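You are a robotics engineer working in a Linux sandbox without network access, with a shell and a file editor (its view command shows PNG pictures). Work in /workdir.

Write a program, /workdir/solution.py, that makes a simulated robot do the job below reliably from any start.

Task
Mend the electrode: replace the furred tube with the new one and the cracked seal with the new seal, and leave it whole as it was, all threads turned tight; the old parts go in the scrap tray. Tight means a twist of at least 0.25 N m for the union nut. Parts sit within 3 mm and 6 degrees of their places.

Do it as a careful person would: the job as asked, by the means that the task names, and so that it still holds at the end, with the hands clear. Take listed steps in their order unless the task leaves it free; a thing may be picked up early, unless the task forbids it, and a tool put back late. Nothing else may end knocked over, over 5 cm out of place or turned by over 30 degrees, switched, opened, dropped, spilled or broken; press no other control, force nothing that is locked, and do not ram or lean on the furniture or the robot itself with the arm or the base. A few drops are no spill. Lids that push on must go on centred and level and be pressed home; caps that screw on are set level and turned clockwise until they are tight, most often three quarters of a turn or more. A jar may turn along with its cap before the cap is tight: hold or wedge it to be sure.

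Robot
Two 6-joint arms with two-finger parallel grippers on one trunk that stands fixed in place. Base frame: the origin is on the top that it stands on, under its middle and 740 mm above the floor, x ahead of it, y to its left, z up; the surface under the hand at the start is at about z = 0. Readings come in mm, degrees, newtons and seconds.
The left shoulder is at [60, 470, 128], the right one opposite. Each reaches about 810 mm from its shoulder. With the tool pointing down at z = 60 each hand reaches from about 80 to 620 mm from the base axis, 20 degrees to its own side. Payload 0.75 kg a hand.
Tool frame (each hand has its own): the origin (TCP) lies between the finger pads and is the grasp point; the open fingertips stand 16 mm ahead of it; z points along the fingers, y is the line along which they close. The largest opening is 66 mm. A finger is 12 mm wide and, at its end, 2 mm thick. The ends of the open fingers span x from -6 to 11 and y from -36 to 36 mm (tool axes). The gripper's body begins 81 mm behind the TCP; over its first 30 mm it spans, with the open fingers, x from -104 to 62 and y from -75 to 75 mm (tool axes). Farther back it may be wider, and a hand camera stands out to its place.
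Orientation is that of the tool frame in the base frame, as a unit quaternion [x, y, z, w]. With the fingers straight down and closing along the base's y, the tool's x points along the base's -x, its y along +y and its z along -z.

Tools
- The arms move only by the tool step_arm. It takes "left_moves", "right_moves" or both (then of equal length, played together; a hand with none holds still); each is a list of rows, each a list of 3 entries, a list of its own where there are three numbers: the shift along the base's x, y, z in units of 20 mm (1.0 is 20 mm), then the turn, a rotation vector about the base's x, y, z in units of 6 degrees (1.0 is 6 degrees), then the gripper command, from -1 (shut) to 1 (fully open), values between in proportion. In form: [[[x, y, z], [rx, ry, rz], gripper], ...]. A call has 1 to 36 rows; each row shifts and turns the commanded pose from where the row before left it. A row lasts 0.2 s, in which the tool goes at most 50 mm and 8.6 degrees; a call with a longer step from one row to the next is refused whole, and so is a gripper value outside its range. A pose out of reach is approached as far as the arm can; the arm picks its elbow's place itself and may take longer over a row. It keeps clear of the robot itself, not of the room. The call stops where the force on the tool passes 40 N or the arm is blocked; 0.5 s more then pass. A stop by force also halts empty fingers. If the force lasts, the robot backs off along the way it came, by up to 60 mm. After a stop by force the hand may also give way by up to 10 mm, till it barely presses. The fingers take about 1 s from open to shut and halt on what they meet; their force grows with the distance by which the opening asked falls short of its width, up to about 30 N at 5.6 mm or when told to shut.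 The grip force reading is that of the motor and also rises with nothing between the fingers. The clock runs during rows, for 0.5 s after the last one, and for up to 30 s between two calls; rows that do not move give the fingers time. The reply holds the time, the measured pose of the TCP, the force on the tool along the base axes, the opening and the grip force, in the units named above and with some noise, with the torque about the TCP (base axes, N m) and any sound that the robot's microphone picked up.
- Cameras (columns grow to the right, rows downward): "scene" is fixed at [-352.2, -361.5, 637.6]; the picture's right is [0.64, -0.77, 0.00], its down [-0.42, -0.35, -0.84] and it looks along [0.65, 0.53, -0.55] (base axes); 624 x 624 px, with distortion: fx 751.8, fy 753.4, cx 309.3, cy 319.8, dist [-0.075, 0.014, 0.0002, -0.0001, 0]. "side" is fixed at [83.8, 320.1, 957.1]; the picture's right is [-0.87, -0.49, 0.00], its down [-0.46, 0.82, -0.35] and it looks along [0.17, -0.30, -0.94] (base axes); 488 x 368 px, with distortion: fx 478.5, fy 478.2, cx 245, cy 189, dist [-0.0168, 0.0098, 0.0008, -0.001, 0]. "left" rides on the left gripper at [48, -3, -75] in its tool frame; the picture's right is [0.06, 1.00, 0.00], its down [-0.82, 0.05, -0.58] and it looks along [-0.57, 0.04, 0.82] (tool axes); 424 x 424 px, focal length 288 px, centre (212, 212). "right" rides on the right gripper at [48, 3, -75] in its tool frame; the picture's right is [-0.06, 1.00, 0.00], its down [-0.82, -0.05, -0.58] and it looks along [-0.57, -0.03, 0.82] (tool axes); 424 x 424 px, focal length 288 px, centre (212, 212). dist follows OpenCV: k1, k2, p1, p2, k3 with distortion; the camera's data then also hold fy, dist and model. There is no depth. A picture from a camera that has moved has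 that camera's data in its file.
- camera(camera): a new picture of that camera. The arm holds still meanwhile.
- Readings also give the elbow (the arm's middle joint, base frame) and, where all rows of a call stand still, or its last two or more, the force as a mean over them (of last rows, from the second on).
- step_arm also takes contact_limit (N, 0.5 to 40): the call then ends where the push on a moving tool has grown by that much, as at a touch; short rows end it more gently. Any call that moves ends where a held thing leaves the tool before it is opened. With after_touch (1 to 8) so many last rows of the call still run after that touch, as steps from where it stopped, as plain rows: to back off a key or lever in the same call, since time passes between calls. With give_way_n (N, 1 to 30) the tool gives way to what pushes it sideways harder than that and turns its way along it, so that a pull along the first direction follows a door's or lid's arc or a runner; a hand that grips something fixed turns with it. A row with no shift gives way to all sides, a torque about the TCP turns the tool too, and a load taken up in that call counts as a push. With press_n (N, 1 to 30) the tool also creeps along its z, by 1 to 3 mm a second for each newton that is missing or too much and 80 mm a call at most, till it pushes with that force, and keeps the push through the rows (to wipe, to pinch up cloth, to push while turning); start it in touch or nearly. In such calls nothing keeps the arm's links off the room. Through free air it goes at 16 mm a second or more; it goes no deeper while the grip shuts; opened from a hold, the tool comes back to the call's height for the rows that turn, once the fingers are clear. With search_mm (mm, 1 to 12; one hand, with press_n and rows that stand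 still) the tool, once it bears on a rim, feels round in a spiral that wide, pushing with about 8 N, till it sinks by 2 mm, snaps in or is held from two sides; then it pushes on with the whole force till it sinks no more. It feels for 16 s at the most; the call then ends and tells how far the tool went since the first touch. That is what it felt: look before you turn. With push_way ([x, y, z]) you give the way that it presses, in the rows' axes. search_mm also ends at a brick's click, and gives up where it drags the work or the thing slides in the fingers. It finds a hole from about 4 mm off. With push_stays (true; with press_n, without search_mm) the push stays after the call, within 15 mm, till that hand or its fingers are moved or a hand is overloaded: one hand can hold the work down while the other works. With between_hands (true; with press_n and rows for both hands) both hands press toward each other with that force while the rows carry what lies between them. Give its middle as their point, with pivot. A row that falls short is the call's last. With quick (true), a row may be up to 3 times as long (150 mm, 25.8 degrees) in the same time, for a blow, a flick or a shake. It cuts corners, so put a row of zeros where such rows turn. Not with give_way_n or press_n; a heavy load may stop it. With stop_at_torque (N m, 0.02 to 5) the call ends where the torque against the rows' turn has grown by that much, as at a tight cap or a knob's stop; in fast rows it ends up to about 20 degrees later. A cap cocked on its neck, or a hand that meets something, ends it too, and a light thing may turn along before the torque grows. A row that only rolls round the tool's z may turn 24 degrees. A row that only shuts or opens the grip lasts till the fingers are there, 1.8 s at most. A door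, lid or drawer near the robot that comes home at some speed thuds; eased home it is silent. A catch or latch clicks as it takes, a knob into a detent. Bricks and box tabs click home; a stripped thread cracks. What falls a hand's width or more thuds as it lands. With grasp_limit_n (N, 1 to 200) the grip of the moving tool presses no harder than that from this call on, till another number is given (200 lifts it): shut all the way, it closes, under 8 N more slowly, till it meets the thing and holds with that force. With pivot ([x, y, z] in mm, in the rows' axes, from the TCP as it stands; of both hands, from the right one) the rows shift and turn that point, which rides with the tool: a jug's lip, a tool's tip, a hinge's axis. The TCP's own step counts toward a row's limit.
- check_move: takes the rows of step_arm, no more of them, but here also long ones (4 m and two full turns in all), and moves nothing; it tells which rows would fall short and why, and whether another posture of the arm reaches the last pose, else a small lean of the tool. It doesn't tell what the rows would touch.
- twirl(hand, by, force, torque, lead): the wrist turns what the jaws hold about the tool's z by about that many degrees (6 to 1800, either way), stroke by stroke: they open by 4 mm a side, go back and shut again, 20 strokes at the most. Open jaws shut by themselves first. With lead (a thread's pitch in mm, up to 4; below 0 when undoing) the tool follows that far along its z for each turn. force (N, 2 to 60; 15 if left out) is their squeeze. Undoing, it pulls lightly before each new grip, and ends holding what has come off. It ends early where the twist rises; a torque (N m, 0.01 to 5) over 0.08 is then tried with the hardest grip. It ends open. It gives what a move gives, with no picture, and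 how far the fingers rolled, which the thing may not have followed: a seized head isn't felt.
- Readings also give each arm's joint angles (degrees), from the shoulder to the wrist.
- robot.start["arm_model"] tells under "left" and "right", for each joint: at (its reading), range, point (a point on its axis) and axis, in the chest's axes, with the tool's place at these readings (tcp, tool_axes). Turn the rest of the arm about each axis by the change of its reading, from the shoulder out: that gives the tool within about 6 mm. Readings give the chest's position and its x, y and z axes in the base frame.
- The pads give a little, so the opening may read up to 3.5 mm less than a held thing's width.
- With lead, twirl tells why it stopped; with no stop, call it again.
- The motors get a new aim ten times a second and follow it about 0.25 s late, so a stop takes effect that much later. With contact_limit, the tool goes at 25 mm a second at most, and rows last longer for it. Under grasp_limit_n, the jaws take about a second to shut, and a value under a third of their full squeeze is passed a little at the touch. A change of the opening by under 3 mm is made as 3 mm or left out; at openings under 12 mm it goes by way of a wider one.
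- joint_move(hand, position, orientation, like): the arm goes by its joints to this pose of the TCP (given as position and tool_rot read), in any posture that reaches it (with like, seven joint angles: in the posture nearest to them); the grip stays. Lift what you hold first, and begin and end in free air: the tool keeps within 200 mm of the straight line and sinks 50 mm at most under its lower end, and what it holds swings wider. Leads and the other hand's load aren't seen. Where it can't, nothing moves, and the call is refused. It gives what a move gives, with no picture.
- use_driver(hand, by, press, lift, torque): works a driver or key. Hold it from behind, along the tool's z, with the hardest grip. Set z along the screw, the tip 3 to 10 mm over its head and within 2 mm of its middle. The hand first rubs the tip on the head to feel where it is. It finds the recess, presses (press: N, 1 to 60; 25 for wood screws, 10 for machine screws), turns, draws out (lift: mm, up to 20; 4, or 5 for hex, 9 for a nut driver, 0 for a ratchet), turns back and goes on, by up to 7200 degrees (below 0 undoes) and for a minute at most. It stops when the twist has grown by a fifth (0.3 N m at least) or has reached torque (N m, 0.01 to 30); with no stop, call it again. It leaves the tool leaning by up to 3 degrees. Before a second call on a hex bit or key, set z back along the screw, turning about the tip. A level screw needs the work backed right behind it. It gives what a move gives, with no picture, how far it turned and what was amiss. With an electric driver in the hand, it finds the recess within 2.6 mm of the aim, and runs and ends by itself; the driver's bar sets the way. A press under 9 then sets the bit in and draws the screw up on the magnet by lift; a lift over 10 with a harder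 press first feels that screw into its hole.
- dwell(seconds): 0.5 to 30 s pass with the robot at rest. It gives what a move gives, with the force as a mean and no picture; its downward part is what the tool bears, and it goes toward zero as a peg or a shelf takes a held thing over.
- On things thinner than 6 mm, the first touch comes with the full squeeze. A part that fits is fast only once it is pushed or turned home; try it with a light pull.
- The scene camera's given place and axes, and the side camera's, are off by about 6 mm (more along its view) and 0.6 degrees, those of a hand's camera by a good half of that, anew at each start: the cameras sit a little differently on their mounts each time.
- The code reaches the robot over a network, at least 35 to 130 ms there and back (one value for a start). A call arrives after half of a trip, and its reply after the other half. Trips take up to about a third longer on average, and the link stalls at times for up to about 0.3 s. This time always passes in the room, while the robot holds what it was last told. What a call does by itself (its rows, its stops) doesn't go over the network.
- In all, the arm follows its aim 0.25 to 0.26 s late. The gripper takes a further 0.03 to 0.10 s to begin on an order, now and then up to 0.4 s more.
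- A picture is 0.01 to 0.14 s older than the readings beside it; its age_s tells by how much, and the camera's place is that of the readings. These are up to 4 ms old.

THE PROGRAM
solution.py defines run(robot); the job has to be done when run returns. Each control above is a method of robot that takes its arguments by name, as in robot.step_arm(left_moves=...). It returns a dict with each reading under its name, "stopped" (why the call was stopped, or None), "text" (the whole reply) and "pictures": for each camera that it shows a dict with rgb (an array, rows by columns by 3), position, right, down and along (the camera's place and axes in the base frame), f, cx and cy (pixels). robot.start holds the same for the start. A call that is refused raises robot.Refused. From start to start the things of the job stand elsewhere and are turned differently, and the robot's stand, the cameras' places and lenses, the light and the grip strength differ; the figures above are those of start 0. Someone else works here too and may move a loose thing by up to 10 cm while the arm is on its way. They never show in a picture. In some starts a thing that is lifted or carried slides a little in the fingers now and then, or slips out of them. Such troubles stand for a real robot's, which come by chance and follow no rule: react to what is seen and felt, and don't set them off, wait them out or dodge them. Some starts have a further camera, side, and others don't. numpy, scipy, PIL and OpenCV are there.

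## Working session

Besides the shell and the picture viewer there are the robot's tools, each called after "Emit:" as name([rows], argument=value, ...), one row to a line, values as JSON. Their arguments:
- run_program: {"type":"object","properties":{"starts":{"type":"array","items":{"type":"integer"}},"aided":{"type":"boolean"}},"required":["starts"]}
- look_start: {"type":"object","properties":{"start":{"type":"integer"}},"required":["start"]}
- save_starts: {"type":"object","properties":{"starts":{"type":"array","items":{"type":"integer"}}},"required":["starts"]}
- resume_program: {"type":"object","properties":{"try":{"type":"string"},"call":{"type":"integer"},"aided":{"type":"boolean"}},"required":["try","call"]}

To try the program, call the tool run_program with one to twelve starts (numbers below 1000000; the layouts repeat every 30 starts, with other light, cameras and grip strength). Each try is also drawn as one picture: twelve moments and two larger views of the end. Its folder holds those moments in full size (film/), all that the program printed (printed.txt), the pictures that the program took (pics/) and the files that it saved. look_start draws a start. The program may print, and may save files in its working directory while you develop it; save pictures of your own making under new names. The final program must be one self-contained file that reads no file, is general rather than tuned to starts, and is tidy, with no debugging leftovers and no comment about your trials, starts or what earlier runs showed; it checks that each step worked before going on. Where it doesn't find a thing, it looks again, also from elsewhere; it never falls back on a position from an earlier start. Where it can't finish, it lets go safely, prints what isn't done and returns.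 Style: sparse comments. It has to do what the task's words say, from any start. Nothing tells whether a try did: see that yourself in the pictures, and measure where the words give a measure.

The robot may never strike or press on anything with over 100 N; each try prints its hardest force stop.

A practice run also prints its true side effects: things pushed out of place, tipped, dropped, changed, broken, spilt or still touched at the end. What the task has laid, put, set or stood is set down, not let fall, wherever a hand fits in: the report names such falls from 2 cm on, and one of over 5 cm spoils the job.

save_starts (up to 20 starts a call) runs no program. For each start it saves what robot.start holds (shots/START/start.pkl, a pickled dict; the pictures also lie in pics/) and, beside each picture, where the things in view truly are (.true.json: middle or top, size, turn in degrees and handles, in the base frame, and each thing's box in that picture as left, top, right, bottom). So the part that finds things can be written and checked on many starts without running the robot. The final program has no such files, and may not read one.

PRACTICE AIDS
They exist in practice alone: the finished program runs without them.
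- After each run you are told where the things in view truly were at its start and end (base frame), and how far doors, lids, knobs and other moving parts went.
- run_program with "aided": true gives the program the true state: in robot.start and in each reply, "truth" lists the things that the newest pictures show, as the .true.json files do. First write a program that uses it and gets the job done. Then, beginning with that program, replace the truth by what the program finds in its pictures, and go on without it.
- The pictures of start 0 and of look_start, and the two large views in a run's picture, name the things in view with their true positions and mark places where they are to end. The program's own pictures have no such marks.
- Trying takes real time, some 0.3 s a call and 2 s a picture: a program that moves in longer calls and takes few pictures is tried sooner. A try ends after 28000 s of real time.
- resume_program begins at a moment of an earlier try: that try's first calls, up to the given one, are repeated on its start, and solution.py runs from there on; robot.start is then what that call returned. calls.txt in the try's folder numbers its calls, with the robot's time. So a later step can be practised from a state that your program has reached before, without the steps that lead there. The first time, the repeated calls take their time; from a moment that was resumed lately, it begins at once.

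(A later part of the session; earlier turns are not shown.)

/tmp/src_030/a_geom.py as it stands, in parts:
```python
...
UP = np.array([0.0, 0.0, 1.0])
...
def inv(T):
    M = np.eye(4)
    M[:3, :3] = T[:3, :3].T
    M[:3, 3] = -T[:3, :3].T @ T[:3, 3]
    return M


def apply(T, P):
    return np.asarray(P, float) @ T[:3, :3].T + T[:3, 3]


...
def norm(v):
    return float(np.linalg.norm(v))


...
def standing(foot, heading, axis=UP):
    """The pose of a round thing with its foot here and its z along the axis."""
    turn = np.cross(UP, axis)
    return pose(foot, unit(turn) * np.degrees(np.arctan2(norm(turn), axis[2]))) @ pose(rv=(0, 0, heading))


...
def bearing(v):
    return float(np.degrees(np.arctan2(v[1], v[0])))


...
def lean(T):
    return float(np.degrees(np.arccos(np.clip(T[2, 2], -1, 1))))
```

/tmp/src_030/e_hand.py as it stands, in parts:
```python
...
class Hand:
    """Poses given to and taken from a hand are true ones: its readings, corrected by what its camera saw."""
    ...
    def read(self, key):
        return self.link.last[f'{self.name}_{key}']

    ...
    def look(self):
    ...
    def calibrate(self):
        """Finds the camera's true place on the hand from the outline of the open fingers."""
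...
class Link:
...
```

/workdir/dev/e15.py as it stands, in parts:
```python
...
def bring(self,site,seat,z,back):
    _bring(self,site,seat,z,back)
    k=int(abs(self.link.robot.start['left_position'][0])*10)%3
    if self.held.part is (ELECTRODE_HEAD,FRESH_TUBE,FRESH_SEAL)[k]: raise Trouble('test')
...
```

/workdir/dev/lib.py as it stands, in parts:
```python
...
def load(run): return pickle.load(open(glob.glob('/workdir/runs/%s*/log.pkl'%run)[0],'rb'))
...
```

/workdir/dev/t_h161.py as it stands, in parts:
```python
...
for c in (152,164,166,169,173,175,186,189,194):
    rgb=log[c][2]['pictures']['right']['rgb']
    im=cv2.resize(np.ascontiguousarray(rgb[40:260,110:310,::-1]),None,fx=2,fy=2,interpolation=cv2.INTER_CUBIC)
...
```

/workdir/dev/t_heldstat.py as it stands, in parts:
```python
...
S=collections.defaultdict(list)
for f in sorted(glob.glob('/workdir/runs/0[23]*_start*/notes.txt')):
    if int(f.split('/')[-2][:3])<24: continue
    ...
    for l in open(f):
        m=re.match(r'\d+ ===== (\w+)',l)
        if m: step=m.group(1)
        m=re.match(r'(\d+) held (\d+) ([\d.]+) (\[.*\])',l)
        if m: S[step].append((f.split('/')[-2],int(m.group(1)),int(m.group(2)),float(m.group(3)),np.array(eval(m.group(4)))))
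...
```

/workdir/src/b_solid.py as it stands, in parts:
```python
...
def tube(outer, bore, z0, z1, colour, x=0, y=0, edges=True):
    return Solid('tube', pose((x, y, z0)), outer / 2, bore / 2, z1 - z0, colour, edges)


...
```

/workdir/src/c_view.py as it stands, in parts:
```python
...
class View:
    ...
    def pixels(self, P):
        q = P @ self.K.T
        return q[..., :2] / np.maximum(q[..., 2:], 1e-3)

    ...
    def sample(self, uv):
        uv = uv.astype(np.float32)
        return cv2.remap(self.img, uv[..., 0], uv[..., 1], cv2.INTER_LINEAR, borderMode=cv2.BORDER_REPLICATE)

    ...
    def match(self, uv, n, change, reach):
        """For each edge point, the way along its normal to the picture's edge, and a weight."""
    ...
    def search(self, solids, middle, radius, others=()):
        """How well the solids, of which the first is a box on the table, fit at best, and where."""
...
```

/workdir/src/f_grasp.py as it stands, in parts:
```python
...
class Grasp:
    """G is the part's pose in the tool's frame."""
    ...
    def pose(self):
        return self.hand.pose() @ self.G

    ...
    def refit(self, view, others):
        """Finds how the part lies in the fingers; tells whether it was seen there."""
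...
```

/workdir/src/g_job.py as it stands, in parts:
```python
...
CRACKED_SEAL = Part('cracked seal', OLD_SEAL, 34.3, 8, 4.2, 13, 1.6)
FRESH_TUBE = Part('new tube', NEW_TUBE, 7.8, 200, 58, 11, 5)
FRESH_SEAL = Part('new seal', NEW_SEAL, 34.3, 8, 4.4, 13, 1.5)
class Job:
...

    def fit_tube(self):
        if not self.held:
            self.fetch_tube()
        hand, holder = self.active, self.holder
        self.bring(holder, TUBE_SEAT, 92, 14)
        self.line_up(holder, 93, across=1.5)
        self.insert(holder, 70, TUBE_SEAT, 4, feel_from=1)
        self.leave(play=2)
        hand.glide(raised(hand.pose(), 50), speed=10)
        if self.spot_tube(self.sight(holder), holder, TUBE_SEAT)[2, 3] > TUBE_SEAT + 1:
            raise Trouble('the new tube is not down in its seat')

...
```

```bash
cd /workdir; cat > dev/mk_tubeset.py <<'EOF'
from lib import *
import re
out=[]
for f in sorted(glob.glob('/workdir/runs/0[23]*_start*/notes.txt')):
    run=f.split('/')[-2]
    if int(run[:3])<24 or not os.path.exists(f.replace('notes.txt','log.pkl')): continue
    step=None; calls=[]; lines=open(f).read().splitlines()
    for i,l in enumerate(lines):
        m=re.match(r'\d+ ===== (\w+)',l)
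        if m: step=m.group(1)
        if step=='fit_tube' and re.search('AGAIN|SEARCH|RETRY|lower',l): step=None
        m=re.match(r'(\d+) held (\d+) ([\d.]+) (\[.*\])',l)
        if m and step=='fit_tube':
            e=re.search(r'sight holder \S+ \S+ \S+ (\[[^]]*\])',lines[i+1])
            if e: calls.append((int(m.group(1)),float(m.group(3)),eval(m.group(4)),eval(e.group(1))))
    if not calls: continue
    log=pickle.load(open(f.replace('notes.txt','log.pkl'),'rb'))
    name=log[calls[0][0]][1]['camera']
    class RB:
        start=log[0][2]; Refused=KeyError
        def camera(self,camera): return log[self.i][2]
    rb=RB(); link=Link(rb); hand=Hand(link,name)
    def at(i):
        rb.i=i; link.last=next(log[k][2] for k in range(i,-1,-1) if 'left_position' in log[k][2])
    at(next(i for i in range(1,9) if log[i][0]=='camera' and log[i][1]['camera']==name)); hand.calibrate()
    pics=[]
    for c,share,step,err in calls:
        at(c); hand.error=np.array(err); v=hand.look()
        tr={t['name']:t for t in log[c][2].get('truth',[])}
        pics.append(dict(call=c,pic=log[c][2]['pictures'][name],blind=np.packbits(v.blind),pose=hand.pose(),share=share,step=step,truth=tr.get('new tube')))
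    out.append(dict(run=run,mount=hand.mount,pics=pics))
pickle.dump(out,open('/workdir/sets/tube.pkl','wb'))
print(len(out),sum(len(o['pics']) for o in out)); print(out[0]['pics'][0]['truth'])
EOF
cd dev; time python mk_tubeset.py; ls -la ../sets/tube.pkl
```

```text
112 551
{'name': 'new tube', 'centre': [161.0, 148.0, 147.0], 'size': [9.0, 9.0, 85.0], 'yaw': -83.0, 'tilt': 1, 'foot_top_z': [104.0, 190.0]}
-rw-r--r-- 1 agent agent 310030847 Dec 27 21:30 ../sets/tube.pkl
real	0m17.606s
user	0m12.808s
sys	0m2.799s
```

```bash
cd /workdir; cat > dev/t_tube.py <<'EOF'
from lib import *
import multiprocessing as mp
S=pickle.load(open('/workdir/sets/tube.pkl','rb'))
class H: pass
def view_of(p):
    v=View(p['pic']); v.blind=np.unpackbits(p['blind']).reshape(424,424)>0; return v
def nominal(o):
    ok=[p for p in o['pics'] if p['truth'] and p['truth']['tilt']<=1] or o['pics']
    T=ok[-1]['pose']; pad=apply(T,FRESH_TUBE.pad)
    G=inv(T)@standing(pad-58*UP,bearing(-T[:3,0]))
    t=np.degrees(np.arctan2(G[0,2],-G[2,2]))
    G=Grasp(None,FRESH_TUBE,t).G
    G2=Grasp(None,FRESH_TUBE,-t).G
    return min((G,G2),key=lambda g:lean(T@g))
def one(o):
    h=H(); h.mount=o['mount']; G0=nominal(o); pad=pose(FRESH_TUBE.pad); res=[]
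    for p in o['pics']:
        v=view_of(p); row=[]
        for slide,swing in ((0,0),(-4,-5)):
            g=Grasp(h,FRESH_TUBE,0); g.G=pad@pose(rv=(0,swing,0))@inv(pad)@G0@pose((0,0,-slide))
            NOTES.clear(); g.refit(v,[]); n=NOTES[-1].split()
            row.append(np.r_[g.G[:3,3]-G0[:3,3],float(n[3]),int(n[2])])
        res.append(row)
    return np.array(res)
if __name__=='__main__':
    if len(sys.argv)>1: exec(open(sys.argv[1]).read())
    with mp.Pool(2) as P: R=P.map(one,S)
    for k in (0,1):
        dev=np.concatenate([np.linalg.norm(r[:,k,:3]-np.median(r[:,0,:3],0),axis=1) for r in R]); sh=np.concatenate([r[:,k,3] for r in R])
        print('start',k,'dev p50 %.2f p90 %.2f p99 %.2f n>3: %d'%(*np.percentile(dev,[50,90,99]),(dev>3).sum()),'share p1 %.2f p10 %.2f p50 %.2f'%tuple(np.percentile(sh,[1,10,50])),'fits %.1f'%np.concatenate([r[:,k,4] for r in R]).mean())
    M=np.array([np.median(r[:,0,:3],0) for r in R]); print('median off nominal',M.mean(0).round(2),M.std(0).round(2))
    for o,r in zip(S,R):
        d=np.linalg.norm(r[:,:,:3]-np.median(r[:,0,:3],0),axis=2)
        if d.max()>3 or r[:,:,3].min()<0.55: print(o['run'],np.median(r[:,0,:3],0).round(1),d.round(1).T.tolist(),r[:,0,3].tolist())
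EOF
cd dev; time python t_tube.py
```

```text
start 0 dev p50 0.12 p90 0.58 p99 7.02 n>3: 11 share p1 0.49 p10 0.75 p50 0.86 fits 8.8
start 1 dev p50 0.82 p90 2.28 p99 9.01 n>3: 38 share p1 0.52 p10 0.74 p50 0.86 fits 9.6
median off nominal [ 1.76 -0.02 -0.64] [1.22 0.26 1.15]
024_start40 [ 0.3  0.1 -1.3] [[0.3, 0.1, 0.4, 0.0, 0.2, 4.4], [1.9, 5.1, 2.1, 1.6, 2.0, 1.8]] [0.63, 0.68, 0.58, 0.76, 0.69, 0.86]
026_start76 [ 3.   0.2 -0.7] [[0.2, 0.0, 0.0, 0.2, 0.3], [0.4, 4.3, 0.3, 2.6, 2.2]] [0.88, 0.88, 0.89, 0.92, 0.93]
027_start79 [ 2.9 -0.1 -0.8] [[0.1, 0.1, 0.1, 0.0, 0.0], [2.3, 2.4, 0.1, 5.5, 0.1]] [0.97, 0.94, 0.94, 0.91, 0.9]
027_start80 [ 2.2 -0.5 -0.9] [[0.1, 0.5, 1.0, 1.3, 1.0], [0.9, 1.5, 1.0, 3.3, 2.1]] [0.95, 0.7, 0.7, 0.85, 0.92]
027_start83 [ 1.7  0.6 -0.9] [[0.1, 0.2, 0.4, 0.6, 0.5], [1.2, 3.4, 1.1, 1.5, 1.1]] [0.87, 0.86, 0.86, 0.82, 0.87]
028_start101 [ 2.  -0.3 -1.4] [[0.2, 7.6, 2.5, 0.7, 0.1, 0.4], [8.2, 7.7, 3.5, 1.9, 1.4, 1.4]] [0.51, 0.47, 0.43, 0.69, 0.81, 0.84]
028_start106 [ 1.2  0.2 -1.7] [[0.1, 0.0, 0.2, 0.0, 0.1], [3.2, 0.9, 1.0, 2.2, 0.2]] [0.86, 0.86, 0.88, 0.86, 0.83]
028_start108 [ 1.5 -0.1  0.9] [[0.0, 0.2, 0.3, 0.8, 0.3], [0.7, 7.8, 6.1, 1.0, 0.4]] [0.85, 0.78, 0.75, 0.74, 0.76]
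029_start111 [ 3.4 -0.1  0.3] [[0.3, 0.0, 0.1, 0.0, 0.0], [0.5, 0.3, 3.0, 1.7, 0.2]] [0.86, 0.92, 0.93, 0.88, 0.89]
029_start112 [2.4 0.  0.7] [[3.1, 0.1, 0.0, 0.1, 2.9], [2.3, 0.1, 0.1, 0.2, 0.3]] [0.83, 0.91, 0.91, 0.86, 0.84]
031_start134 [ 2.  -0.2  0.5] [[0.0, 0.0, 0.1, 0.2, 0.5], [3.5, 0.2, 6.3, 0.6, 0.1]] [0.88, 0.84, 0.76, 0.78, 0.84]
031_start137 [1.7 0.2 0.5] [[0.1, 0.0, 0.0, 0.0, 0.0], [3.7, 0.9, 3.3, 0.7, 1.5]] [0.94, 0.93, 0.93, 0.94, 0.95]
032_start140 [ 1.6  0.4 -1.3] [[0.6, 0.2, 0.1, 0.0, 0.0], [0.3, 1.6, 14.2, 1.4, 1.1]] [0.98, 0.64, 0.57, 0.92, 0.88]
032_start144 [ 1.9  0.  -0.1] [[7.3, 0.2, 8.3, 0.2, 6.8, 14.4, 13.7], [18.2, 0.5, 19.0, 0.3, 7.0, 13.3, 13.3]] [0.46, 0.74, 0.48, 0.68, 0.49, 0.65, 0.61]
032_start149 [ 2.5  0.  -1.7] [[0.3, 0.1, 0.1, 0.0, 0.4], [3.4, 0.9, 3.3, 0.7, 1.4]] [0.95, 0.87, 0.89, 0.79, 0.78]
032_start150 [ 2.5 -0.   0.3] [[0.2, 0.1, 0.1, 0.1, 0.0], [7.3, 0.7, 1.6, 0.4, 0.4]] [0.94, 0.92, 0.93, 0.78, 0.8]
033_start148 [ 1.7 -0.2 -0.1] [[0.4, 0.0, 0.1, 0.0, 0.1], [4.1, 0.8, 0.7, 4.2, 3.6]] [0.94, 0.95, 0.96, 0.95, 0.94]
033_start152 [ 3.9 -0.  -3. ] [[0.2, 0.1, 0.0, 0.1, 0.1], [0.7, 3.4, 3.6, 3.4, 3.6]] [0.94, 0.9, 0.91, 0.83, 0.83]
034_start159 [-3.4 -0.2  0.6] [[0.0], [3.8]] [0.87]
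034_start161 [ 6.2 -0.1 -3.2] [[1.0, 5.9, 1.6, 5.7, 0.9, 1.4, 1.4, 8.5], [1.2, 5.7, 2.4, 4.9, 0.9, 4.7, 5.5, 9.8]] [0.5, 0.49, 0.49, 0.57, 0.62, 0.52, 0.46, 0.76]
real	0m59.397s
user	1m49.873s
sys	0m0.875s
```

```bash
cd /workdir/dev; cat > t_tube2.py <<'EOF'
from t_tube import *
rows=[]
for o in S:
    G=inv(o['mount'])@nominal(o); p=o['pics'][0]; v=view_of(p)
    def col(z,dx=0,dy=0):
        P=apply(G,[(dx,dy,z)]); return v.sample(v.pixels(P)[None])[0,0]
    def ch(c): l=np.log(c+15); return l[0]-l[2], l[1]-(l[0]+l[2])/2, c.mean()
    rows.append([ch(col(35)),ch(col(70)),ch(col(5)),ch(v.img[290:310,208:216].mean((0,1)))])
rows=np.array(rows)
for i,n in enumerate(('white low','white top','brass','gap')):
    print(n,np.percentile(rows[:,i],[0,3,25,50,75,97,100],axis=0).T.round(2).tolist())
EOF
python t_tube2.py
```

```text
white low [[-0.33, -0.25, -0.11, -0.05, -0.02, 0.04, 0.09], [-0.01, -0.0, 0.02, 0.03, 0.04, 0.08, 0.09], [102.41, 128.05, 171.85, 196.25, 223.57, 254.17, 254.59]]
white top [[-0.41, -0.32, -0.18, -0.12, -0.05, 0.02, 0.07], [0.0, 0.02, 0.03, 0.05, 0.07, 0.1, 0.11], [42.84, 57.59, 82.19, 102.76, 121.99, 176.34, 232.81]]
brass [[-0.3, -0.17, -0.04, 0.12, 0.69, 0.98, 1.1], [-0.0, 0.0, 0.02, 0.04, 0.16, 0.28, 0.32], [52.85, 60.9, 93.41, 154.58, 199.0, 245.09, 254.82]]
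gap [[-0.83, -0.65, -0.52, -0.47, 0.03, 1.07, 1.2], [-0.46, -0.45, 0.07, 0.17, 0.19, 0.21, 0.33], [48.94, 57.61, 102.01, 117.46, 139.65, 178.98, 195.69]]
```

```bash
cd /workdir/dev; cat > v1.py <<'EOF'
def showing(self, solids):
    view = copy.copy(self)
    red, _, blue = cv2.split(self.img)
    warm = np.clip(((red - blue) / (red + blue + 30) - 0.08) / 0.2, 0, 1)[..., None]
    view.img = (self.img * (1 - warm) + warm * np.array([60,45,25])).astype(np.float32)
    return view
View.showing=showing
EOF
time python t_tube.py v1.py
```

```text
start 0 dev p50 0.18 p90 0.92 p99 2.78 n>3: 4 share p1 0.56 p10 0.86 p50 0.94 fits 2.7
start 1 dev p50 0.87 p90 2.70 p99 8.69 n>3: 47 share p1 0.58 p10 0.85 p50 0.93 fits 3.4
median off nominal [ 1.72 -0.03 -0.87] [1.17 0.27 1.2 ]
025_start1 [ 2.5 -0.5 -0.7] [[0.7, 0.3, 0.0, 2.4, 2.3], [0.8, 1.0, 2.1, 3.8, 3.7]] [0.94, 0.91, 0.92, 0.94, 0.93]
026_start76 [ 2.9  0.2 -0.4] [[0.5, 0.0, 0.0, 0.1, 0.1], [0.7, 4.6, 0.3, 0.5, 2.1]] [0.9, 0.92, 0.92, 0.99, 0.99]
026_start77 [ 2.8 -0.   0.7] [[0.5, 0.1, 0.0, 1.0, 1.4], [0.2, 0.8, 0.9, 3.1, 4.1]] [0.99, 1.0, 0.99, 0.98, 0.99]
028_start108 [ 1.5 -0.2  0.9] [[0.0, 0.1, 0.1, 1.8, 0.9], [0.5, 0.7, 0.6, 5.0, 4.7]] [0.84, 0.85, 0.79, 0.89, 0.95]
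028_start109 [1.5 0.1 0.2] [[0.2, 0.1, 0.0, 0.6, 0.6], [0.5, 0.6, 0.9, 2.8, 3.2]] [0.95, 0.95, 0.95, 0.93, 0.96]
029_start111 [ 3.3 -0.1  0.1] [[0.7, 0.1, 0.2, 0.1, 0.2], [0.7, 0.2, 0.4, 2.2, 8.7]] [0.91, 0.94, 0.98, 0.97, 0.98]
029_start112 [2.3 0.1 1.2] [[0.3, 0.1, 0.1, 0.7, 3.8], [8.4, 10.1, 10.0, 2.4, 3.9]] [0.98, 0.97, 0.97, 0.97, 0.86]
029_start116 [ 2.  -0.1  0.8] [[0.1, 0.1, 0.4, 2.8, 2.8], [0.5, 4.1, 0.3, 3.9, 3.7]] [0.91, 0.89, 0.92, 0.87, 0.86]
029_start121 [ 3.4 -0.1  1.5] [[1.2, 0.3, 0.1, 0.6, 0.3], [0.2, 1.0, 4.5, 3.4, 0.5]] [0.97, 0.97, 0.97, 0.92, 0.93]
030_start124 [ 0.3  0.3 -0.2] [[0.2, 0.0, 0.1, 0.2, 0.1], [3.6, 3.7, 3.6, 2.0, 1.9]] [0.99, 0.98, 0.99, 1.0, 0.99]
031_start134 [ 2.  -0.2  0.2] [[0.2, 0.2, 0.0, 0.2, 0.4], [3.4, 3.6, 3.2, 3.6, 1.5]] [0.94, 0.95, 0.97, 0.92, 0.96]
031_start137 [1.7 0.3 0.7] [[0.3, 0.0, 0.1, 0.1, 0.2], [3.6, 0.6, 0.7, 0.7, 0.8]] [0.98, 0.97, 0.98, 0.99, 0.99]
031_start138 [ 1.5 -0.2 -0.7] [[0.3, 0.1, 0.2, 0.1, 0.1], [0.6, 3.4, 0.7, 1.5, 3.0]] [0.98, 1.0, 0.97, 0.99, 1.0]
032_start144 [ 2.1  0.1 -0.3] [[0.8, 0.3, 0.0, 1.6, 3.0, 1.0, 0.9], [18.3, 0.3, 19.1, 0.2, 3.0, 3.8, 3.8]] [0.56, 0.74, 0.59, 0.68, 0.6, 0.69, 0.67]
032_start149 [ 2.5  0.  -1.7] [[0.3, 0.0, 0.1, 0.2, 0.5], [3.4, 0.9, 0.6, 0.7, 1.6]] [0.97, 0.89, 0.92, 0.84, 0.8]
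032_start150 [2.5 0.  0.5] [[0.2, 0.1, 0.1, 0.9, 0.7], [0.7, 0.8, 1.5, 4.4, 2.2]] [1.0, 1.0, 0.99, 0.97, 0.96]
033_start148 [ 1.6 -0.2 -0.4] [[0.1, 0.2, 0.1, 0.2, 0.1], [3.1, 0.4, 3.7, 4.1, 3.9]] [0.98, 1.0, 0.99, 1.0, 1.0]
033_start152 [ 3.9 -0.  -2.9] [[0.1, 0.0, 0.0, 0.1, 0.2], [1.9, 3.8, 4.0, 0.9, 1.0]] [0.97, 0.96, 0.98, 0.91, 0.92]
034_start159 [-3.3 -0.2  0.6] [[0.0], [3.8]] [0.87]
034_start161 [ 0.7 -0.3 -3. ] [[0.3, 2.0, 1.6, 2.0, 4.5, 3.1, 2.8, 5.2], [22.2, 1.5, 2.5, 0.7, 4.6, 8.4, 7.4, 8.6]] [0.49, 0.49, 0.46, 0.57, 0.63, 0.53, 0.49, 0.83]
real	0m25.742s
user	0m45.602s
sys	0m2.197s
```

```bash
cd /workdir/dev; cat > v2.py <<'EOF'
exec(open('v1.py').read())
_resp=View.response
def response(self, uv, n, change, reach):
    s,a,sl=_resp(self,uv,n,change,reach)
    s,b,_=_resp(self,uv,n,-change,reach)
    return s,np.maximum(a,K*b),np.abs(sl)
View.response=response
K=0.6
EOF
time python t_tube.py v2.py | cut -c1-220
```

```text
start 0 dev p50 0.20 p90 1.18 p99 4.56 n>3: 13 share p1 0.73 p10 0.87 p50 0.94 fits 2.2
start 1 dev p50 1.03 p90 3.36 p99 6.10 n>3: 65 share p1 0.73 p10 0.86 p50 0.92 fits 3.0
median off nominal [ 1.73 -0.03 -0.85] [1.19 0.27 1.05]
024_start32 [ 2.7 -0.2  0.7] [[1.6, 1.0, 0.1, 0.1], [5.1, 0.8, 1.2, 1.9]] [0.85, 1.0, 0.99, 1.0]
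024_start44 [ 1.5  0.1 -0.5] [[0.6, 0.6, 0.6, 0.7], [0.1, 0.2, 2.1, 3.6]] [0.9, 0.87, 0.91, 0.85]
025_start1 [ 2.5 -0.5 -0.5] [[0.6, 0.3, 0.1, 2.7, 2.4], [0.9, 1.1, 2.3, 3.9, 3.8]] [0.94, 0.89, 0.89, 0.92, 0.94]
025_start32 [ 3.1 -0.4  3.2] [[4.6, 4.0, 0.9, 1.2, 0.1], [6.7, 4.7, 0.6, 5.2, 4.8]] [0.87, 0.86, 0.96, 0.99, 1.0]
025_start39 [2.7 0.5 0.2] [[0.6, 0.0, 0.6, 0.4, 1.3], [2.2, 0.4, 0.3, 3.5, 1.5]] [0.99, 0.93, 0.99, 0.95, 0.85]
025_start44 [ 0.1 -0.3  0. ] [[0.2, 0.2, 0.1, 1.3, 1.6], [0.8, 0.4, 0.9, 3.6, 3.5]] [0.94, 0.88, 0.86, 0.86, 0.9]
026_start77 [ 2.8 -0.   0.7] [[0.7, 0.0, 0.0, 0.9, 3.5], [0.4, 0.2, 1.1, 4.9, 5.4]] [0.98, 1.0, 0.99, 1.0, 0.9]
026_start82 [ 3.1  0.  -0.8] [[2.2, 1.9, 1.8, 0.0, 0.1], [4.1, 1.2, 1.2, 0.6, 0.9]] [0.96, 0.81, 0.97, 0.93, 0.93]
027_start79 [ 2.9 -0.2 -0.6] [[0.0, 1.8, 1.8, 0.3, 0.3], [0.9, 2.2, 2.3, 5.2, 4.9]] [0.94, 0.87, 0.88, 0.92, 0.92]
028_start105 [ 1.9  0.1 -0.1] [[0.4, 0.0, 0.0, 0.1, 0.2], [0.2, 0.3, 0.3, 0.4, 4.5]] [0.98, 0.97, 0.97, 0.95, 1.0]
028_start106 [ 1.1  0.2 -1.2] [[0.1, 0.0, 0.0, 0.8, 0.7], [0.7, 0.9, 0.8, 2.2, 3.7]] [0.92, 0.92, 0.92, 0.95, 0.92]
028_start108 [ 1.5 -0.1  0.9] [[0.0, 0.1, 0.2, 2.0, 1.6], [0.4, 2.8, 5.1, 3.4, 4.6]] [0.9, 0.85, 0.8, 0.89, 0.87]
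028_start109 [1.5 0.1 0.1] [[0.1, 0.2, 0.0, 0.5, 0.4], [0.6, 0.8, 0.7, 3.5, 3.2]] [0.94, 0.95, 0.93, 0.95, 0.98]
029_start111 [ 3.3 -0.  -0.1] [[1.1, 0.2, 2.0, 0.2, 0.0], [4.6, 2.6, 5.1, 4.0, 8.9]] [0.87, 0.95, 0.87, 0.97, 0.98]
029_start112 [2.4 0.1 1.1] [[0.4, 0.2, 0.2, 2.9, 3.6], [5.3, 0.2, 9.4, 4.1, 3.8]] [0.96, 0.96, 0.96, 0.86, 0.88]
029_start116 [ 2.  -0.1  0.7] [[0.1, 0.2, 0.5, 2.8, 3.0], [3.8, 2.3, 0.4, 5.1, 5.7]] [0.92, 0.92, 0.93, 0.89, 0.88]
029_start121 [ 5.2 -0.2 -0.7] [[3.9, 0.3, 2.8, 0.3, 0.5], [2.7, 2.0, 2.1, 3.2, 1.9]] [0.97, 0.86, 0.97, 0.88, 0.87]
030_start124 [ 0.3  0.3 -0.1] [[0.2, 0.0, 0.1, 0.2, 0.1], [3.1, 3.0, 2.9, 2.3, 1.4]] [0.99, 0.98, 0.99, 1.0, 0.99]
030_start127 [ 1.8 -0.4 -0.3] [[0.2, 0.1, 0.0, 0.2, 0.4], [1.1, 2.7, 5.8, 2.3, 0.8]] [0.94, 0.94, 0.93, 0.92, 0.95]
031_start134 [ 2.  -0.2  0.3] [[0.2, 0.2, 0.0, 0.2, 0.5], [3.2, 3.1, 5.3, 0.6, 2.7]] [0.94, 0.95, 0.97, 0.95, 0.97]
031_start136 [ 1.8 -0.3 -0.3] [[0.3, 0.0, 0.2, 0.1, 0.1], [2.6, 4.2, 5.0, 0.8, 0.5]] [0.93, 0.95, 1.0, 0.91, 0.96]
031_start137 [1.7 0.3 0.7] [[0.3, 0.0, 0.0, 0.1, 0.3], [4.6, 0.3, 0.3, 1.4, 3.5]] [0.98, 0.99, 0.98, 0.99, 1.0]
032_start144 [ 1.8  0.1 -0.9] [[0.3, 3.0, 0.2, 3.6, 1.4, 2.0, 0.6], [0.8, 3.0, 0.2, 3.6, 0.6, 2.6, 2.8]] [0.73, 0.83, 0.74, 0.79, 0.73, 0.78, 0.75]
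032_start149 [ 2.5  0.1 -1.7] [[0.3, 0.0, 0.1, 0.2, 0.3], [3.5, 0.8, 0.7, 0.4, 0.5]] [0.97, 0.92, 0.96, 0.84, 0.82]
032_start150 [2.5 0.  0.4] [[0.2, 0.1, 0.3, 1.9, 1.0], [2.9, 3.1, 3.4, 4.0, 3.8]] [0.96, 0.97, 0.98, 0.88, 0.94]
033_start140 [ 2.  -0.2 -1.2] [[1.0, 1.3, 0.8, 0.0, 0.1], [0.7, 2.9, 3.1, 1.6, 1.6]] [0.92, 0.9, 0.87, 0.91, 0.94]
033_start148 [ 1.6 -0.2 -0.4] [[0.1, 0.1, 0.1, 0.2, 0.2], [3.2, 6.1, 3.8, 4.2, 4.0]] [0.99, 1.0, 0.99, 1.0, 1.0]
033_start152 [ 3.9 -0.  -2.9] [[0.1, 0.1, 0.0, 0.1, 0.2], [2.0, 3.6, 3.9, 2.0, 3.7]] [0.97, 0.96, 0.98, 0.91, 0.92]
033_start157 [ 2.4 -0.3 -1.1] [[0.2, 0.8, 0.1, 0.1, 0.2], [0.6, 3.5, 0.7, 0.7, 0.7]] [0.89, 0.86, 0.91, 0.89, 0.87]
034_start161 [-0.1 -0.3 -1.6] [[4.6, 1.3, 6.4, 1.4, 5.4, 5.0, 4.5, 5.0], [0.9, 1.2, 1.0, 1.2, 5.9, 6.4, 6.7, 6.2]] [0.57, 0.66, 0.7, 0.77, 0.74, 0.75, 0.73, 0.83]
real	0m25.175s
user	0m45.158s
sys	0m2.326s
```

```bash
cd /workdir; for f in runs/02[4-9]_start*/notes.txt runs/03*_start*/notes.txt; do awk -v f=$f '/=====/{s=$3} /AGAIN|SEARCH|RETRY/{ if ($0 !~ /RETRY test/) print substr(f,6,13), s, substr($0,1,130)}' $f; done | grep -v "^034_start161" | cut -c1-170
```

```text
024_start32/n fit_seal 205 SEARCH [-6.9, 5.73, 81.23] ['the left tool went since the first touch: [-7.7, 6.7, -3.0]'] seal[308, 150, 86] t2
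024_start33/n fit_seal 195 SEARCH [-2.59, -5.84, 86.05] ['the right tool went since the first touch: [-2.2, -6.6, -2.8]'] seal[158, 45, 87] t10
024_start33/n fit_seal 233 SEARCH [-5.53, -6.74, 86.98] ['the right tool went since the first touch: [-2.6, -4.5, 0.1]'] seal[155, 44, 88] t1
024_start33/n fit_seal 273 SEARCH [-11.43, -11.06, 86.65] ['the right tool went since the first touch: [-3.5, -1.5, 0.0]'] seal[150, 42, 89] t3
024_start36/n fit_seal 202 SEARCH [0.62, -2.58, 86.68] ['the left tool went since the first touch: [1.2, 0.2, 0.2]'] seal[111, 100, 85] t1
024_start36/n fit_seal 241 SEARCH [-0.78, 1.8, 82.67] ['the left tool went since the first touch: [-4.5, 2.2, -1.5]'] seal[109, 103, 88] t8
024_start37/n fit_seal 205 SEARCH [1.27, 6.85, 83.77] ['the right tool went since the first touch: [0.7, 5.0, 0.0]'] seal[261, 57, 87] t7
025_start1/no fit_tube 168 RETRY the new tube is not down in its seat tube[160, 150, 83] t0 seal[147, -51, 14] t19 shank[250, 383, 53] t0 guard[249, 383,
025_start1/no fit_tube 209 RETRY the new tube is not down in its seat tube[160, 150, 83] t0 seal[147, -51, 14] t19 shank[250, 383, 53] t0 guard[249, 383,
025_start1/no fit_tube 248 RETRY the new tube is not down in its seat tube[160, 150, 83] t0 seal[147, -51, 14] t19 shank[250, 383, 53] t0 guard[249, 383,
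025_start1/no fit_tube 290 RETRY the new tube is not down in its seat tube[160, 150, 83] t0 seal[147, -51, 14] t19 shank[250, 383, 53] t0 guard[249, 383,
025_start33/n fit_seal 195 RETRY the new seal is not in the fingers tube[160, 50, 83] t0 seal[140, -162, 17] t0 shank[250, 283, 53] t0 guard[250, 282, 62
025_start33/n fit_seal 213 RETRY the new seal is not in the fingers tube[160, 50, 83] t0 seal[140, -162, 17] t0 shank[250, 283, 53] t0 guard[250, 282, 62
026_start1/no fit_tube 144 RETRY lost sight of the stand tube[140, -12, 49] t0 seal[147, -51, 14] t19 shank[249, 383, 53] t0 guard[249, 383, 62] t0 nut[2
026_start66/n return_head 261 SEARCH [-1.81, -3.3, 68.17] ['the left tool went since the first touch: [-2.5, 0.6, -16.7]', 'stopped in row 3 (left hand): it
026_start74/n fit_tube 165 SEARCH [4.65, 8.81, 52.51] ['the right tool went since the first touch: [2.3, 3.8, -6.5]'] tube[264, 6, 100] t5
026_start80/n park_head 77 SEARCH [8.8, -5.8, 21.28] ['the left tool went since the first touch: [4.9, -1.5, -3.5]'] shank[249, 287, 62] t8
026_start80/n park_head 116 SEARCH [5.69, -6.54, 22.02] ['the left tool went since the first touch: [2.6, -4.8, -3.1]'] shank[252, 284, 61] t10
026_start80/n park_head 130 SEARCH [1.97, -8.25, 27.4] ['the left tool went since the first touch: [-1.0, -4.8, -0.3]'] shank[247, 280, 60] t7
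026_start80/n park_head 130 RETRY the head does not go into the rest tube[140, -12, 49] t0 seal[140, -62, 17] t0 shank[247, 280, 60] t7 guard[247, 278, 69
026_start80/n return_head 286 RETRY the head is not where it was tube[160, 150, 83] t0 seal[161, 150, 85] t0 shank[247, 275, 53] t1 guard[247, 274, 62] t1 n
026_start80/n return_head 293 RETRY the head is not where it was tube[160, 150, 83] t0 seal[161, 150, 85] t0 shank[247, 275, 53] t1 guard[247, 274, 62] t1 n
026_start80/n return_head 300 RETRY the head is not where it was tube[160, 150, 83] t0 seal[161, 150, 85] t0 shank[247, 275, 53] t1 guard[247, 274, 62] t1 n
026_start80/n return_head 307 RETRY the head is not where it was tube[160, 150, 83] t0 seal[161, 150, 85] t0 shank[247, 275, 53] t1 guard[247, 274, 62] t1 n
026_start82/n park_head 66 RETRY stopped in row 1 (left hand): the held thing left the tool; the commanded pose is now the measured one tube[240, -62, 49]
026_start82/n fit_tube 191 SEARCH [6.08, -9.65, 46.93] ['the left tool went since the first touch: [5.0, -3.9, -12.8]', 'stopped in row 3 (left hand): it
027_start64/n tighten_nut 326 RETRY stopped in row 1 (left hand): the held thing left the tool; the commanded pose is now the measured one tube[213, 47, 84]
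027_start80/n return_head 249 RETRY the head does not go over the tube tube[158, 149, 82] t4 seal[161, 149, 85] t0 shank[160, 149, 171] t2 guard[160, 148, 1
027_start83/n return_head 249 RETRY the head does not go over the tube tube[160, 51, 82] t2 seal[160, 50, 85] t0 shank[159, 56, 172] t5 guard[159, 55, 181] 
027_start83/n return_head 275 RETRY the head does not go over the tube tube[161, 48, 82] t4 seal[160, 50, 85] t0 shank[161, 48, 172] t3 guard[160, 47, 180] 
027_start83/n return_head 288 RETRY the head does not go over the tube tube[161, 47, 82] t5 seal[160, 50, 85] t0 shank[160, 48, 171] t1 guard[159, 47, 180] 
027_start83/n return_head 302 RETRY the head does not go over the tube tube[161, 48, 82] t4 seal[160, 50, 85] t0 shank[159, 49, 172] t4 guard[158, 48, 180] 
027_start89/n scrap_tube 91 RETRY lost sight of the holder tube[190, -112, 49] t0 seal[187, -161, 17] t0 shank[300, 282, 53] t0 guard[300, 281, 62] t0 nut[
027_start89/n scrap_tube 106 RETRY the holder is not seen from near by tube[190, -112, 49] t0 seal[187, -161, 17] t0 shank[300, 282, 53] t0 guard[300, 281,
027_start89/n scrap_tube 121 RETRY the holder is not seen from near by tube[190, -112, 49] t0 seal[187, -161, 17] t0 shank[300, 282, 53] t0 guard[300, 281,
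027_start89/n scrap_tube 136 RETRY the holder is not seen from near by tube[190, -112, 49] t0 seal[187, -161, 17] t0 shank[300, 282, 53] t0 guard[300, 281,
028_start100/ tighten_nut 311 RETRY the union nut is not in the fingers tube[158, 150, 83] t1 seal[159, 150, 86] t1 shank[159, 150, 114] t1 guard[159, 151, 
028_start102/ tighten_nut 287 RETRY stopped in row 1 (left hand): the held thing left the tool; the commanded pose is now the measured one tube[213, 47, 84]
028_start109/ return_head 252 SEARCH [2.13, -2.87, 65.85] ['the left tool went since the first touch: [2.3, -3.5, -19.3]', 'stopped in row 3 (left hand): it
029_start110/ scrap_seal 135 RETRY stopped in row 1 (left hand): the held thing left the tool; the commanded pose is now the measured one tube[140, -12, 49
029_start110/ scrap_seal 150 RETRY the cracked seal is not in the fingers tube[140, -12, 49] t0 seal[140, -62, 17] t0 shank[250, 381, 53] t0 guard[250, 381
029_start110/ scrap_seal 164 RETRY the cracked seal is not in the fingers tube[140, -12, 49] t0 seal[140, -62, 17] t0 shank[250, 381, 53] t0 guard[250, 381
029_start110/ scrap_seal 178 RETRY the cracked seal is not in the fingers tube[140, -12, 49] t0 seal[140, -62, 17] t0 shank[250, 381, 53] t0 guard[250, 381
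029_start114/ return_head 237 RETRY stopped in row 5 (left hand): the held thing left the tool; the commanded pose is now the measured one tube[160, 0, 83] 
030_start110/ return_head 272 SEARCH [1.24, -4.17, 67.22] ['the left tool went since the first touch: [0.6, -4.0, -1.8]'] shank[160, 149, 113] t1
031_start133/ fit_seal 215 RETRY the new seal is not where it was tube[210, 50, 83] t0 seal[254, -217, 3] t0 shank[300, 281, 53] t0 guard[299, 282, 62] t
031_start134/ fit_seal 226 RETRY the new seal is not where it was tube[260, 0, 83] t0 seal[169, -193, 3] t0 shank[350, 232, 53] t0 guard[349, 233, 62] t0
031_start134/ fit_seal 234 RETRY the new seal is not where it was tube[260, 0, 83] t0 seal[169, -193, 3] t0 shank[350, 232, 53] t0 guard[349, 233, 62] t0
031_start134/ fit_seal 242 RETRY the new seal is not where it was tube[260, 0, 83] t0 seal[169, -193, 3] t0 shank[350, 232, 53] t0 guard[349, 233, 62] t0
031_start134/ fit_seal 250 RETRY the new seal is not where it was tube[260, 0, 83] t0 seal[169, -193, 3] t0 shank[350, 232, 53] t0 guard[349, 233, 62] t0
031_start135/ fit_seal 214 RETRY the new seal is not where it was tube[260, 101, 83] t0 seal[176, 58, 3] t0 shank[351, 332, 53] t0 guard[350, 332, 62] t0
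031_start135/ fit_seal 239 RETRY stopped in row 1 (left hand): the held thing left the tool; the commanded pose is now the measured one tube[260, 101, 83
031_start135/ fit_seal 250 RETRY the new seal is not where it was tube[260, 101, 83] t1 seal[267, 104, 86] t15 shank[351, 332, 53] t0 guard[350, 332, 62]
031_start136/ fit_seal 221 RETRY the new seal is not where it was tube[260, 50, 83] t0 seal[145, -168, 3] t0 shank[350, 281, 53] t0 guard[349, 282, 62] t
031_start137/ fit_seal 224 RETRY the new seal is not where it was tube[309, 150, 83] t0 seal[202, -26, 3] t0 shank[400, 383, 53] t0 guard[400, 383, 62] t
031_start138/ fit_seal 232 RETRY the new seal is not where it was tube[260, 0, 83] t0 seal[187, -259, 3] t0 shank[349, 232, 53] t0 guard[349, 233, 62] t0
031_start138/ fit_seal 240 RETRY the new seal is not where it was tube[260, 0, 83] t0 seal[187, -259, 3] t0 shank[349, 232, 53] t0 guard[349, 233, 62] t0
031_start138/ fit_seal 248 RETRY the new seal is not where it was tube[260, 0, 83] t0 seal[187, -259, 3] t0 shank[349, 232, 53] t0 guard[349, 233, 62] t0
031_start138/ fit_seal 256 RETRY the new seal is not where it was tube[260, 0, 83] t0 seal[187, -259, 3] t0 shank[349, 232, 53] t0 guard[349, 233, 62] t0
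031_start139/ fit_seal 205 RETRY the new seal is not where it was tube[209, 101, 83] t0 seal[122, -72, 3] t0 shank[300, 331, 53] t0 guard[301, 331, 62] t
031_start139/ return_head 279 SEARCH [3.75, -1.82, 66.67] ['the left tool went since the first touch: [2.7, 1.2, -18.9]', 'stopped in row 3 (left hand): it 
031_start140/ fit_seal 241 RETRY the new seal is not where it was tube[159, 150, 83] t0 seal[67, -108, 3] t0 shank[249, 381, 53] t0 guard[249, 381, 62] t
031_start140/ return_head 323 SEARCH [2.8, -6.86, 69.17] ['the left tool went since the first touch: [0.8, -3.4, -1.0]'] shank[160, 148, 113] t2
031_start140/ return_head 323 AGAIN
031_start140/ return_head 334 SEARCH [6.36, -5.91, 70.56] ['the left tool went since the first touch: [4.8, -4.9, -19.6]', 'stopped in row 3 (left hand): it
031_start140/ return_head 334 AGAIN
031_start140/ return_head 365 SEARCH [7.13, -6.88, 74.88] ['the left tool went since the first touch: [4.6, -2.5, -15.6]', 'stopped in row 3 (left hand): it
031_start140/ return_head 365 AGAIN
031_start140/ return_head 382 SEARCH [4.99, -0.28, 68.2] ['the left tool went since the first touch: [4.1, -0.7, -19.5]', 'stopped in row 3 (left hand): it 
031_start140/ return_head 388 RETRY the head is not down in the holder tube[160, 150, 83] t0 seal[160, 150, 85] t0 shank[160, 150, 113] t0 guard[161, 150, 1
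031_start141/ fit_seal 218 RETRY the new seal is not where it was tube[210, 50, 83] t0 seal[91, -134, 3] t0 shank[300, 282, 53] t0 guard[300, 282, 62] t0
031_start142/ fit_seal 214 RETRY the new seal is not where it was tube[259, 101, 83] t0 seal[158, -24, 3] t0 shank[350, 332, 53] t0 guard[350, 332, 62] t
032_start135/ fit_seal 227 RETRY the new seal is not where it was tube[260, 100, 83] t0 seal[177, 53, 3] t0 shank[350, 331, 53] t0 guard[351, 331, 62] t0
032_start138/ fit_seal 210 RETRY the new seal is not where it was tube[260, 0, 83] t0 seal[189, -259, 3] t0 shank[350, 233, 53] t0 guard[350, 232, 62] t0
032_start140/ fit_seal 217 RETRY stopped in row 2 (left hand): the held thing left the tool; the commanded pose is now the measured one tube[159, 150, 83
032_start140/ fit_seal 232 RETRY the new seal is not in the fingers tube[159, 150, 83] t0 seal[123, -74, 13] t20 shank[250, 381, 53] t0 guard[250, 381, 6
032_start140/ fit_seal 247 RETRY the new seal is not in the fingers tube[159, 150, 83] t0 seal[123, -74, 13] t20 shank[250, 381, 53] t0 guard[250, 381, 6
032_start140/ fit_seal 265 RETRY the new seal is not in the fingers tube[159, 150, 83] t0 seal[123, -74, 13] t20 shank[250, 381, 53] t0 guard[250, 381, 6
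032_start143/ fit_seal 220 RETRY the new seal is not where it was tube[160, 50, 83] t0 seal[138, -228, 3] t0 shank[251, 282, 53] t0 guard[251, 282, 62] t
032_start144/ fit_seal 226 RETRY the new seal is not where it was tube[159, 0, 83] t0 seal[39, -70, 3] t0 shank[250, 233, 53] t0 guard[250, 232, 62] t0 n
032_start145/ fit_seal 218 RETRY the new seal is not where it was tube[160, 50, 83] t0 seal[174, -252, 3] t0 shank[250, 282, 53] t0 guard[250, 282, 62] t
032_start146/ fit_seal 221 RETRY the new seal is not where it was tube[210, 100, 83] t0 seal[113, 11, 3] t0 shank[301, 332, 53] t0 guard[301, 332, 62] t0
032_start146/ fit_seal 257 RETRY the hand does not come to the new seal tube[210, 100, 83] t0 seal[112, 11, 3] t0 shank[301, 332, 53] t0 guard[301, 332, 
032_start147/ fit_seal 227 RETRY the new seal is not where it was tube[210, 100, 83] t0 seal[172, -172, 3] t0 shank[301, 332, 53] t0 guard[301, 332, 62] 
032_start148/ park_head 84 SEARCH [1.49, -1.91, 5.73] ['the left tool went since the first touch: [-3.4, 0.0, -19.1]', 'stopped in row 3 (left hand): it s
032_start148/ fit_seal 210 RETRY the new seal is not where it was tube[260, 50, 83] t0 seal[296, -232, 3] t0 shank[350, 282, 53] t0 guard[350, 281, 62] t
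032_start148/ fit_seal 266 RETRY the hand does not come to the new seal tube[260, 50, 83] t0 seal[298, -235, 3] t0 shank[350, 282, 53] t0 guard[350, 281,
032_start148/ fit_seal 326 RETRY the hand does not come to the new seal tube[260, 50, 83] t0 seal[297, -234, 3] t0 shank[350, 282, 53] t0 guard[350, 281,
032_start148/ fit_seal 383 RETRY the hand does not come to the new seal tube[260, 50, 83] t0 seal[298, -234, 3] t0 shank[350, 282, 53] t0 guard[350, 281,
032_start150/ return_head 289 SEARCH [-1.54, 2.19, 67.15] ['the left tool went since the first touch: [-1.8, 2.2, -17.8]', 'stopped in row 3 (left hand): it
033_start134/ return_head 269 SEARCH [0.32, 0.79, 67.1] ['the left tool went since the first touch: [-0.8, 3.6, -18.1]', 'stopped in row 3 (left hand): it s
033_start135/ fit_seal 218 RETRY the new seal is not where it was tube[260, 100, 83] t0 seal[180, 59, 3] t0 shank[351, 332, 53] t0 guard[350, 333, 62] t0
033_start146/ fit_seal 219 RETRY the new seal is not where it was tube[210, 100, 83] t0 seal[187, -188, 3] t0 shank[300, 332, 53] t0 guard[300, 332, 62] 
033_start148/ fit_seal 220 RETRY the new seal is not where it was tube[260, 50, 83] t0 seal[190, -35, 3] t0 shank[351, 281, 53] t0 guard[351, 281, 62] t0
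033_start151/ fit_seal 217 RETRY the new seal is not where it was tube[159, 150, 83] t0 seal[58, -115, 3] t0 shank[251, 382, 53] t0 guard[250, 382, 62] t
033_start152/ fit_seal 268 RETRY the hand does not come to the new seal tube[310, 150, 83] t0 seal[203, -106, 3] t0 shank[399, 381, 53] t0 guard[399, 382
033_start152/ fit_seal 281 RETRY the new seal is not where it was tube[310, 150, 83] t0 seal[203, -106, 3] t0 shank[399, 381, 53] t0 guard[399, 382, 62] 
033_start152/ return_head 347 SEARCH [0.95, -1.07, 65.9] ['the left tool went since the first touch: [0.2, 0.7, -18.8]', 'stopped in row 3 (left hand): it s
033_start153/ fit_seal 213 RETRY the new seal is not where it was tube[160, 50, 83] t0 seal[103, -238, 3] t0 shank[250, 281, 53] t0 guard[250, 281, 62] t
033_start154/ fit_seal 217 RETRY the new seal is not where it was tube[210, 50, 83] t0 seal[198, -220, 3] t0 shank[301, 283, 53] t0 guard[301, 282, 62] t
033_start155/ fit_seal 216 RETRY the new seal is not where it was tube[260, 150, 83] t0 seal[167, 40, 3] t0 shank[351, 382, 53] t0 guard[350, 382, 62] t0
033_start155/ fit_seal 224 RETRY the new seal is not where it was tube[260, 150, 83] t0 seal[179, 113, 3] t0 shank[351, 382, 53] t0 guard[350, 382, 62] t
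033_start155/ fit_seal 234 RETRY the new seal is not where it was tube[260, 150, 83] t0 seal[179, 113, 3] t0 shank[351, 382, 53] t0 guard[350, 382, 62] t
033_start156/ fit_seal 216 RETRY a place is out of reach tube[110, 100, 83] t0 seal[-7, -100, 71] t1 shank[200, 332, 53] t0 guard[200, 331, 62] t0 nut[20
033_start156/ fit_seal 220 RETRY a place is out of reach tube[110, 100, 83] t0 seal[9, -73, 132] t2 shank[200, 332, 53] t0 guard[200, 331, 62] t0 nut[200
033_start156/ fit_seal 224 RETRY a place is out of reach tube[110, 100, 83] t0 seal[12, -71, 144] t2 shank[200, 332, 53] t0 guard[200, 331, 62] t0 nut[20
033_start156/ fit_seal 227 RETRY a place is out of reach tube[110, 100, 83] t0 seal[12, -70, 142] t2 shank[200, 332, 53] t0 guard[200, 331, 62] t0 nut[20
```

```bash
cd /workdir/dev; cat > t_open.py <<'EOF'
from lib import *
import collections
D=collections.defaultdict(list)
for f in sorted(glob.glob('/workdir/runs/03[0-3]*_start*/log.pkl'))[::2]:
    log=pickle.load(open(f,'rb'))
    for i,(n,kw,r) in enumerate(log):
        if n=='step_arm' and kw.get('grasp_limit_n')==200:
            h='left' if 'left_moves' in kw else 'right'; g=(kw[h+'_moves'][0][2]+1)*33
            for w in (19.2,7.8,34.3):
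                if abs(g-w-8)<0.01: D[w].append(round(r[h+'_grip_width']-w,1))
for w in D: print(w,sorted(D[w])[:12],len(D[w]))
EOF
python t_open.py
```

```text
19.2 [7.9, 7.9, 8.0, 8.0, 8.0, 8.0, 8.0, 8.0, 8.0, 8.0, 8.0, 8.0] 45
7.8 [7.8, 7.8, 7.8, 7.8, 7.8, 7.8, 7.8, 7.8, 7.8, 7.8, 7.8, 7.8] 46
34.3 [7.5, 7.5, 7.5, 7.5, 7.6, 7.6, 7.6, 7.6, 7.6, 7.6, 7.6, 7.7] 61
```

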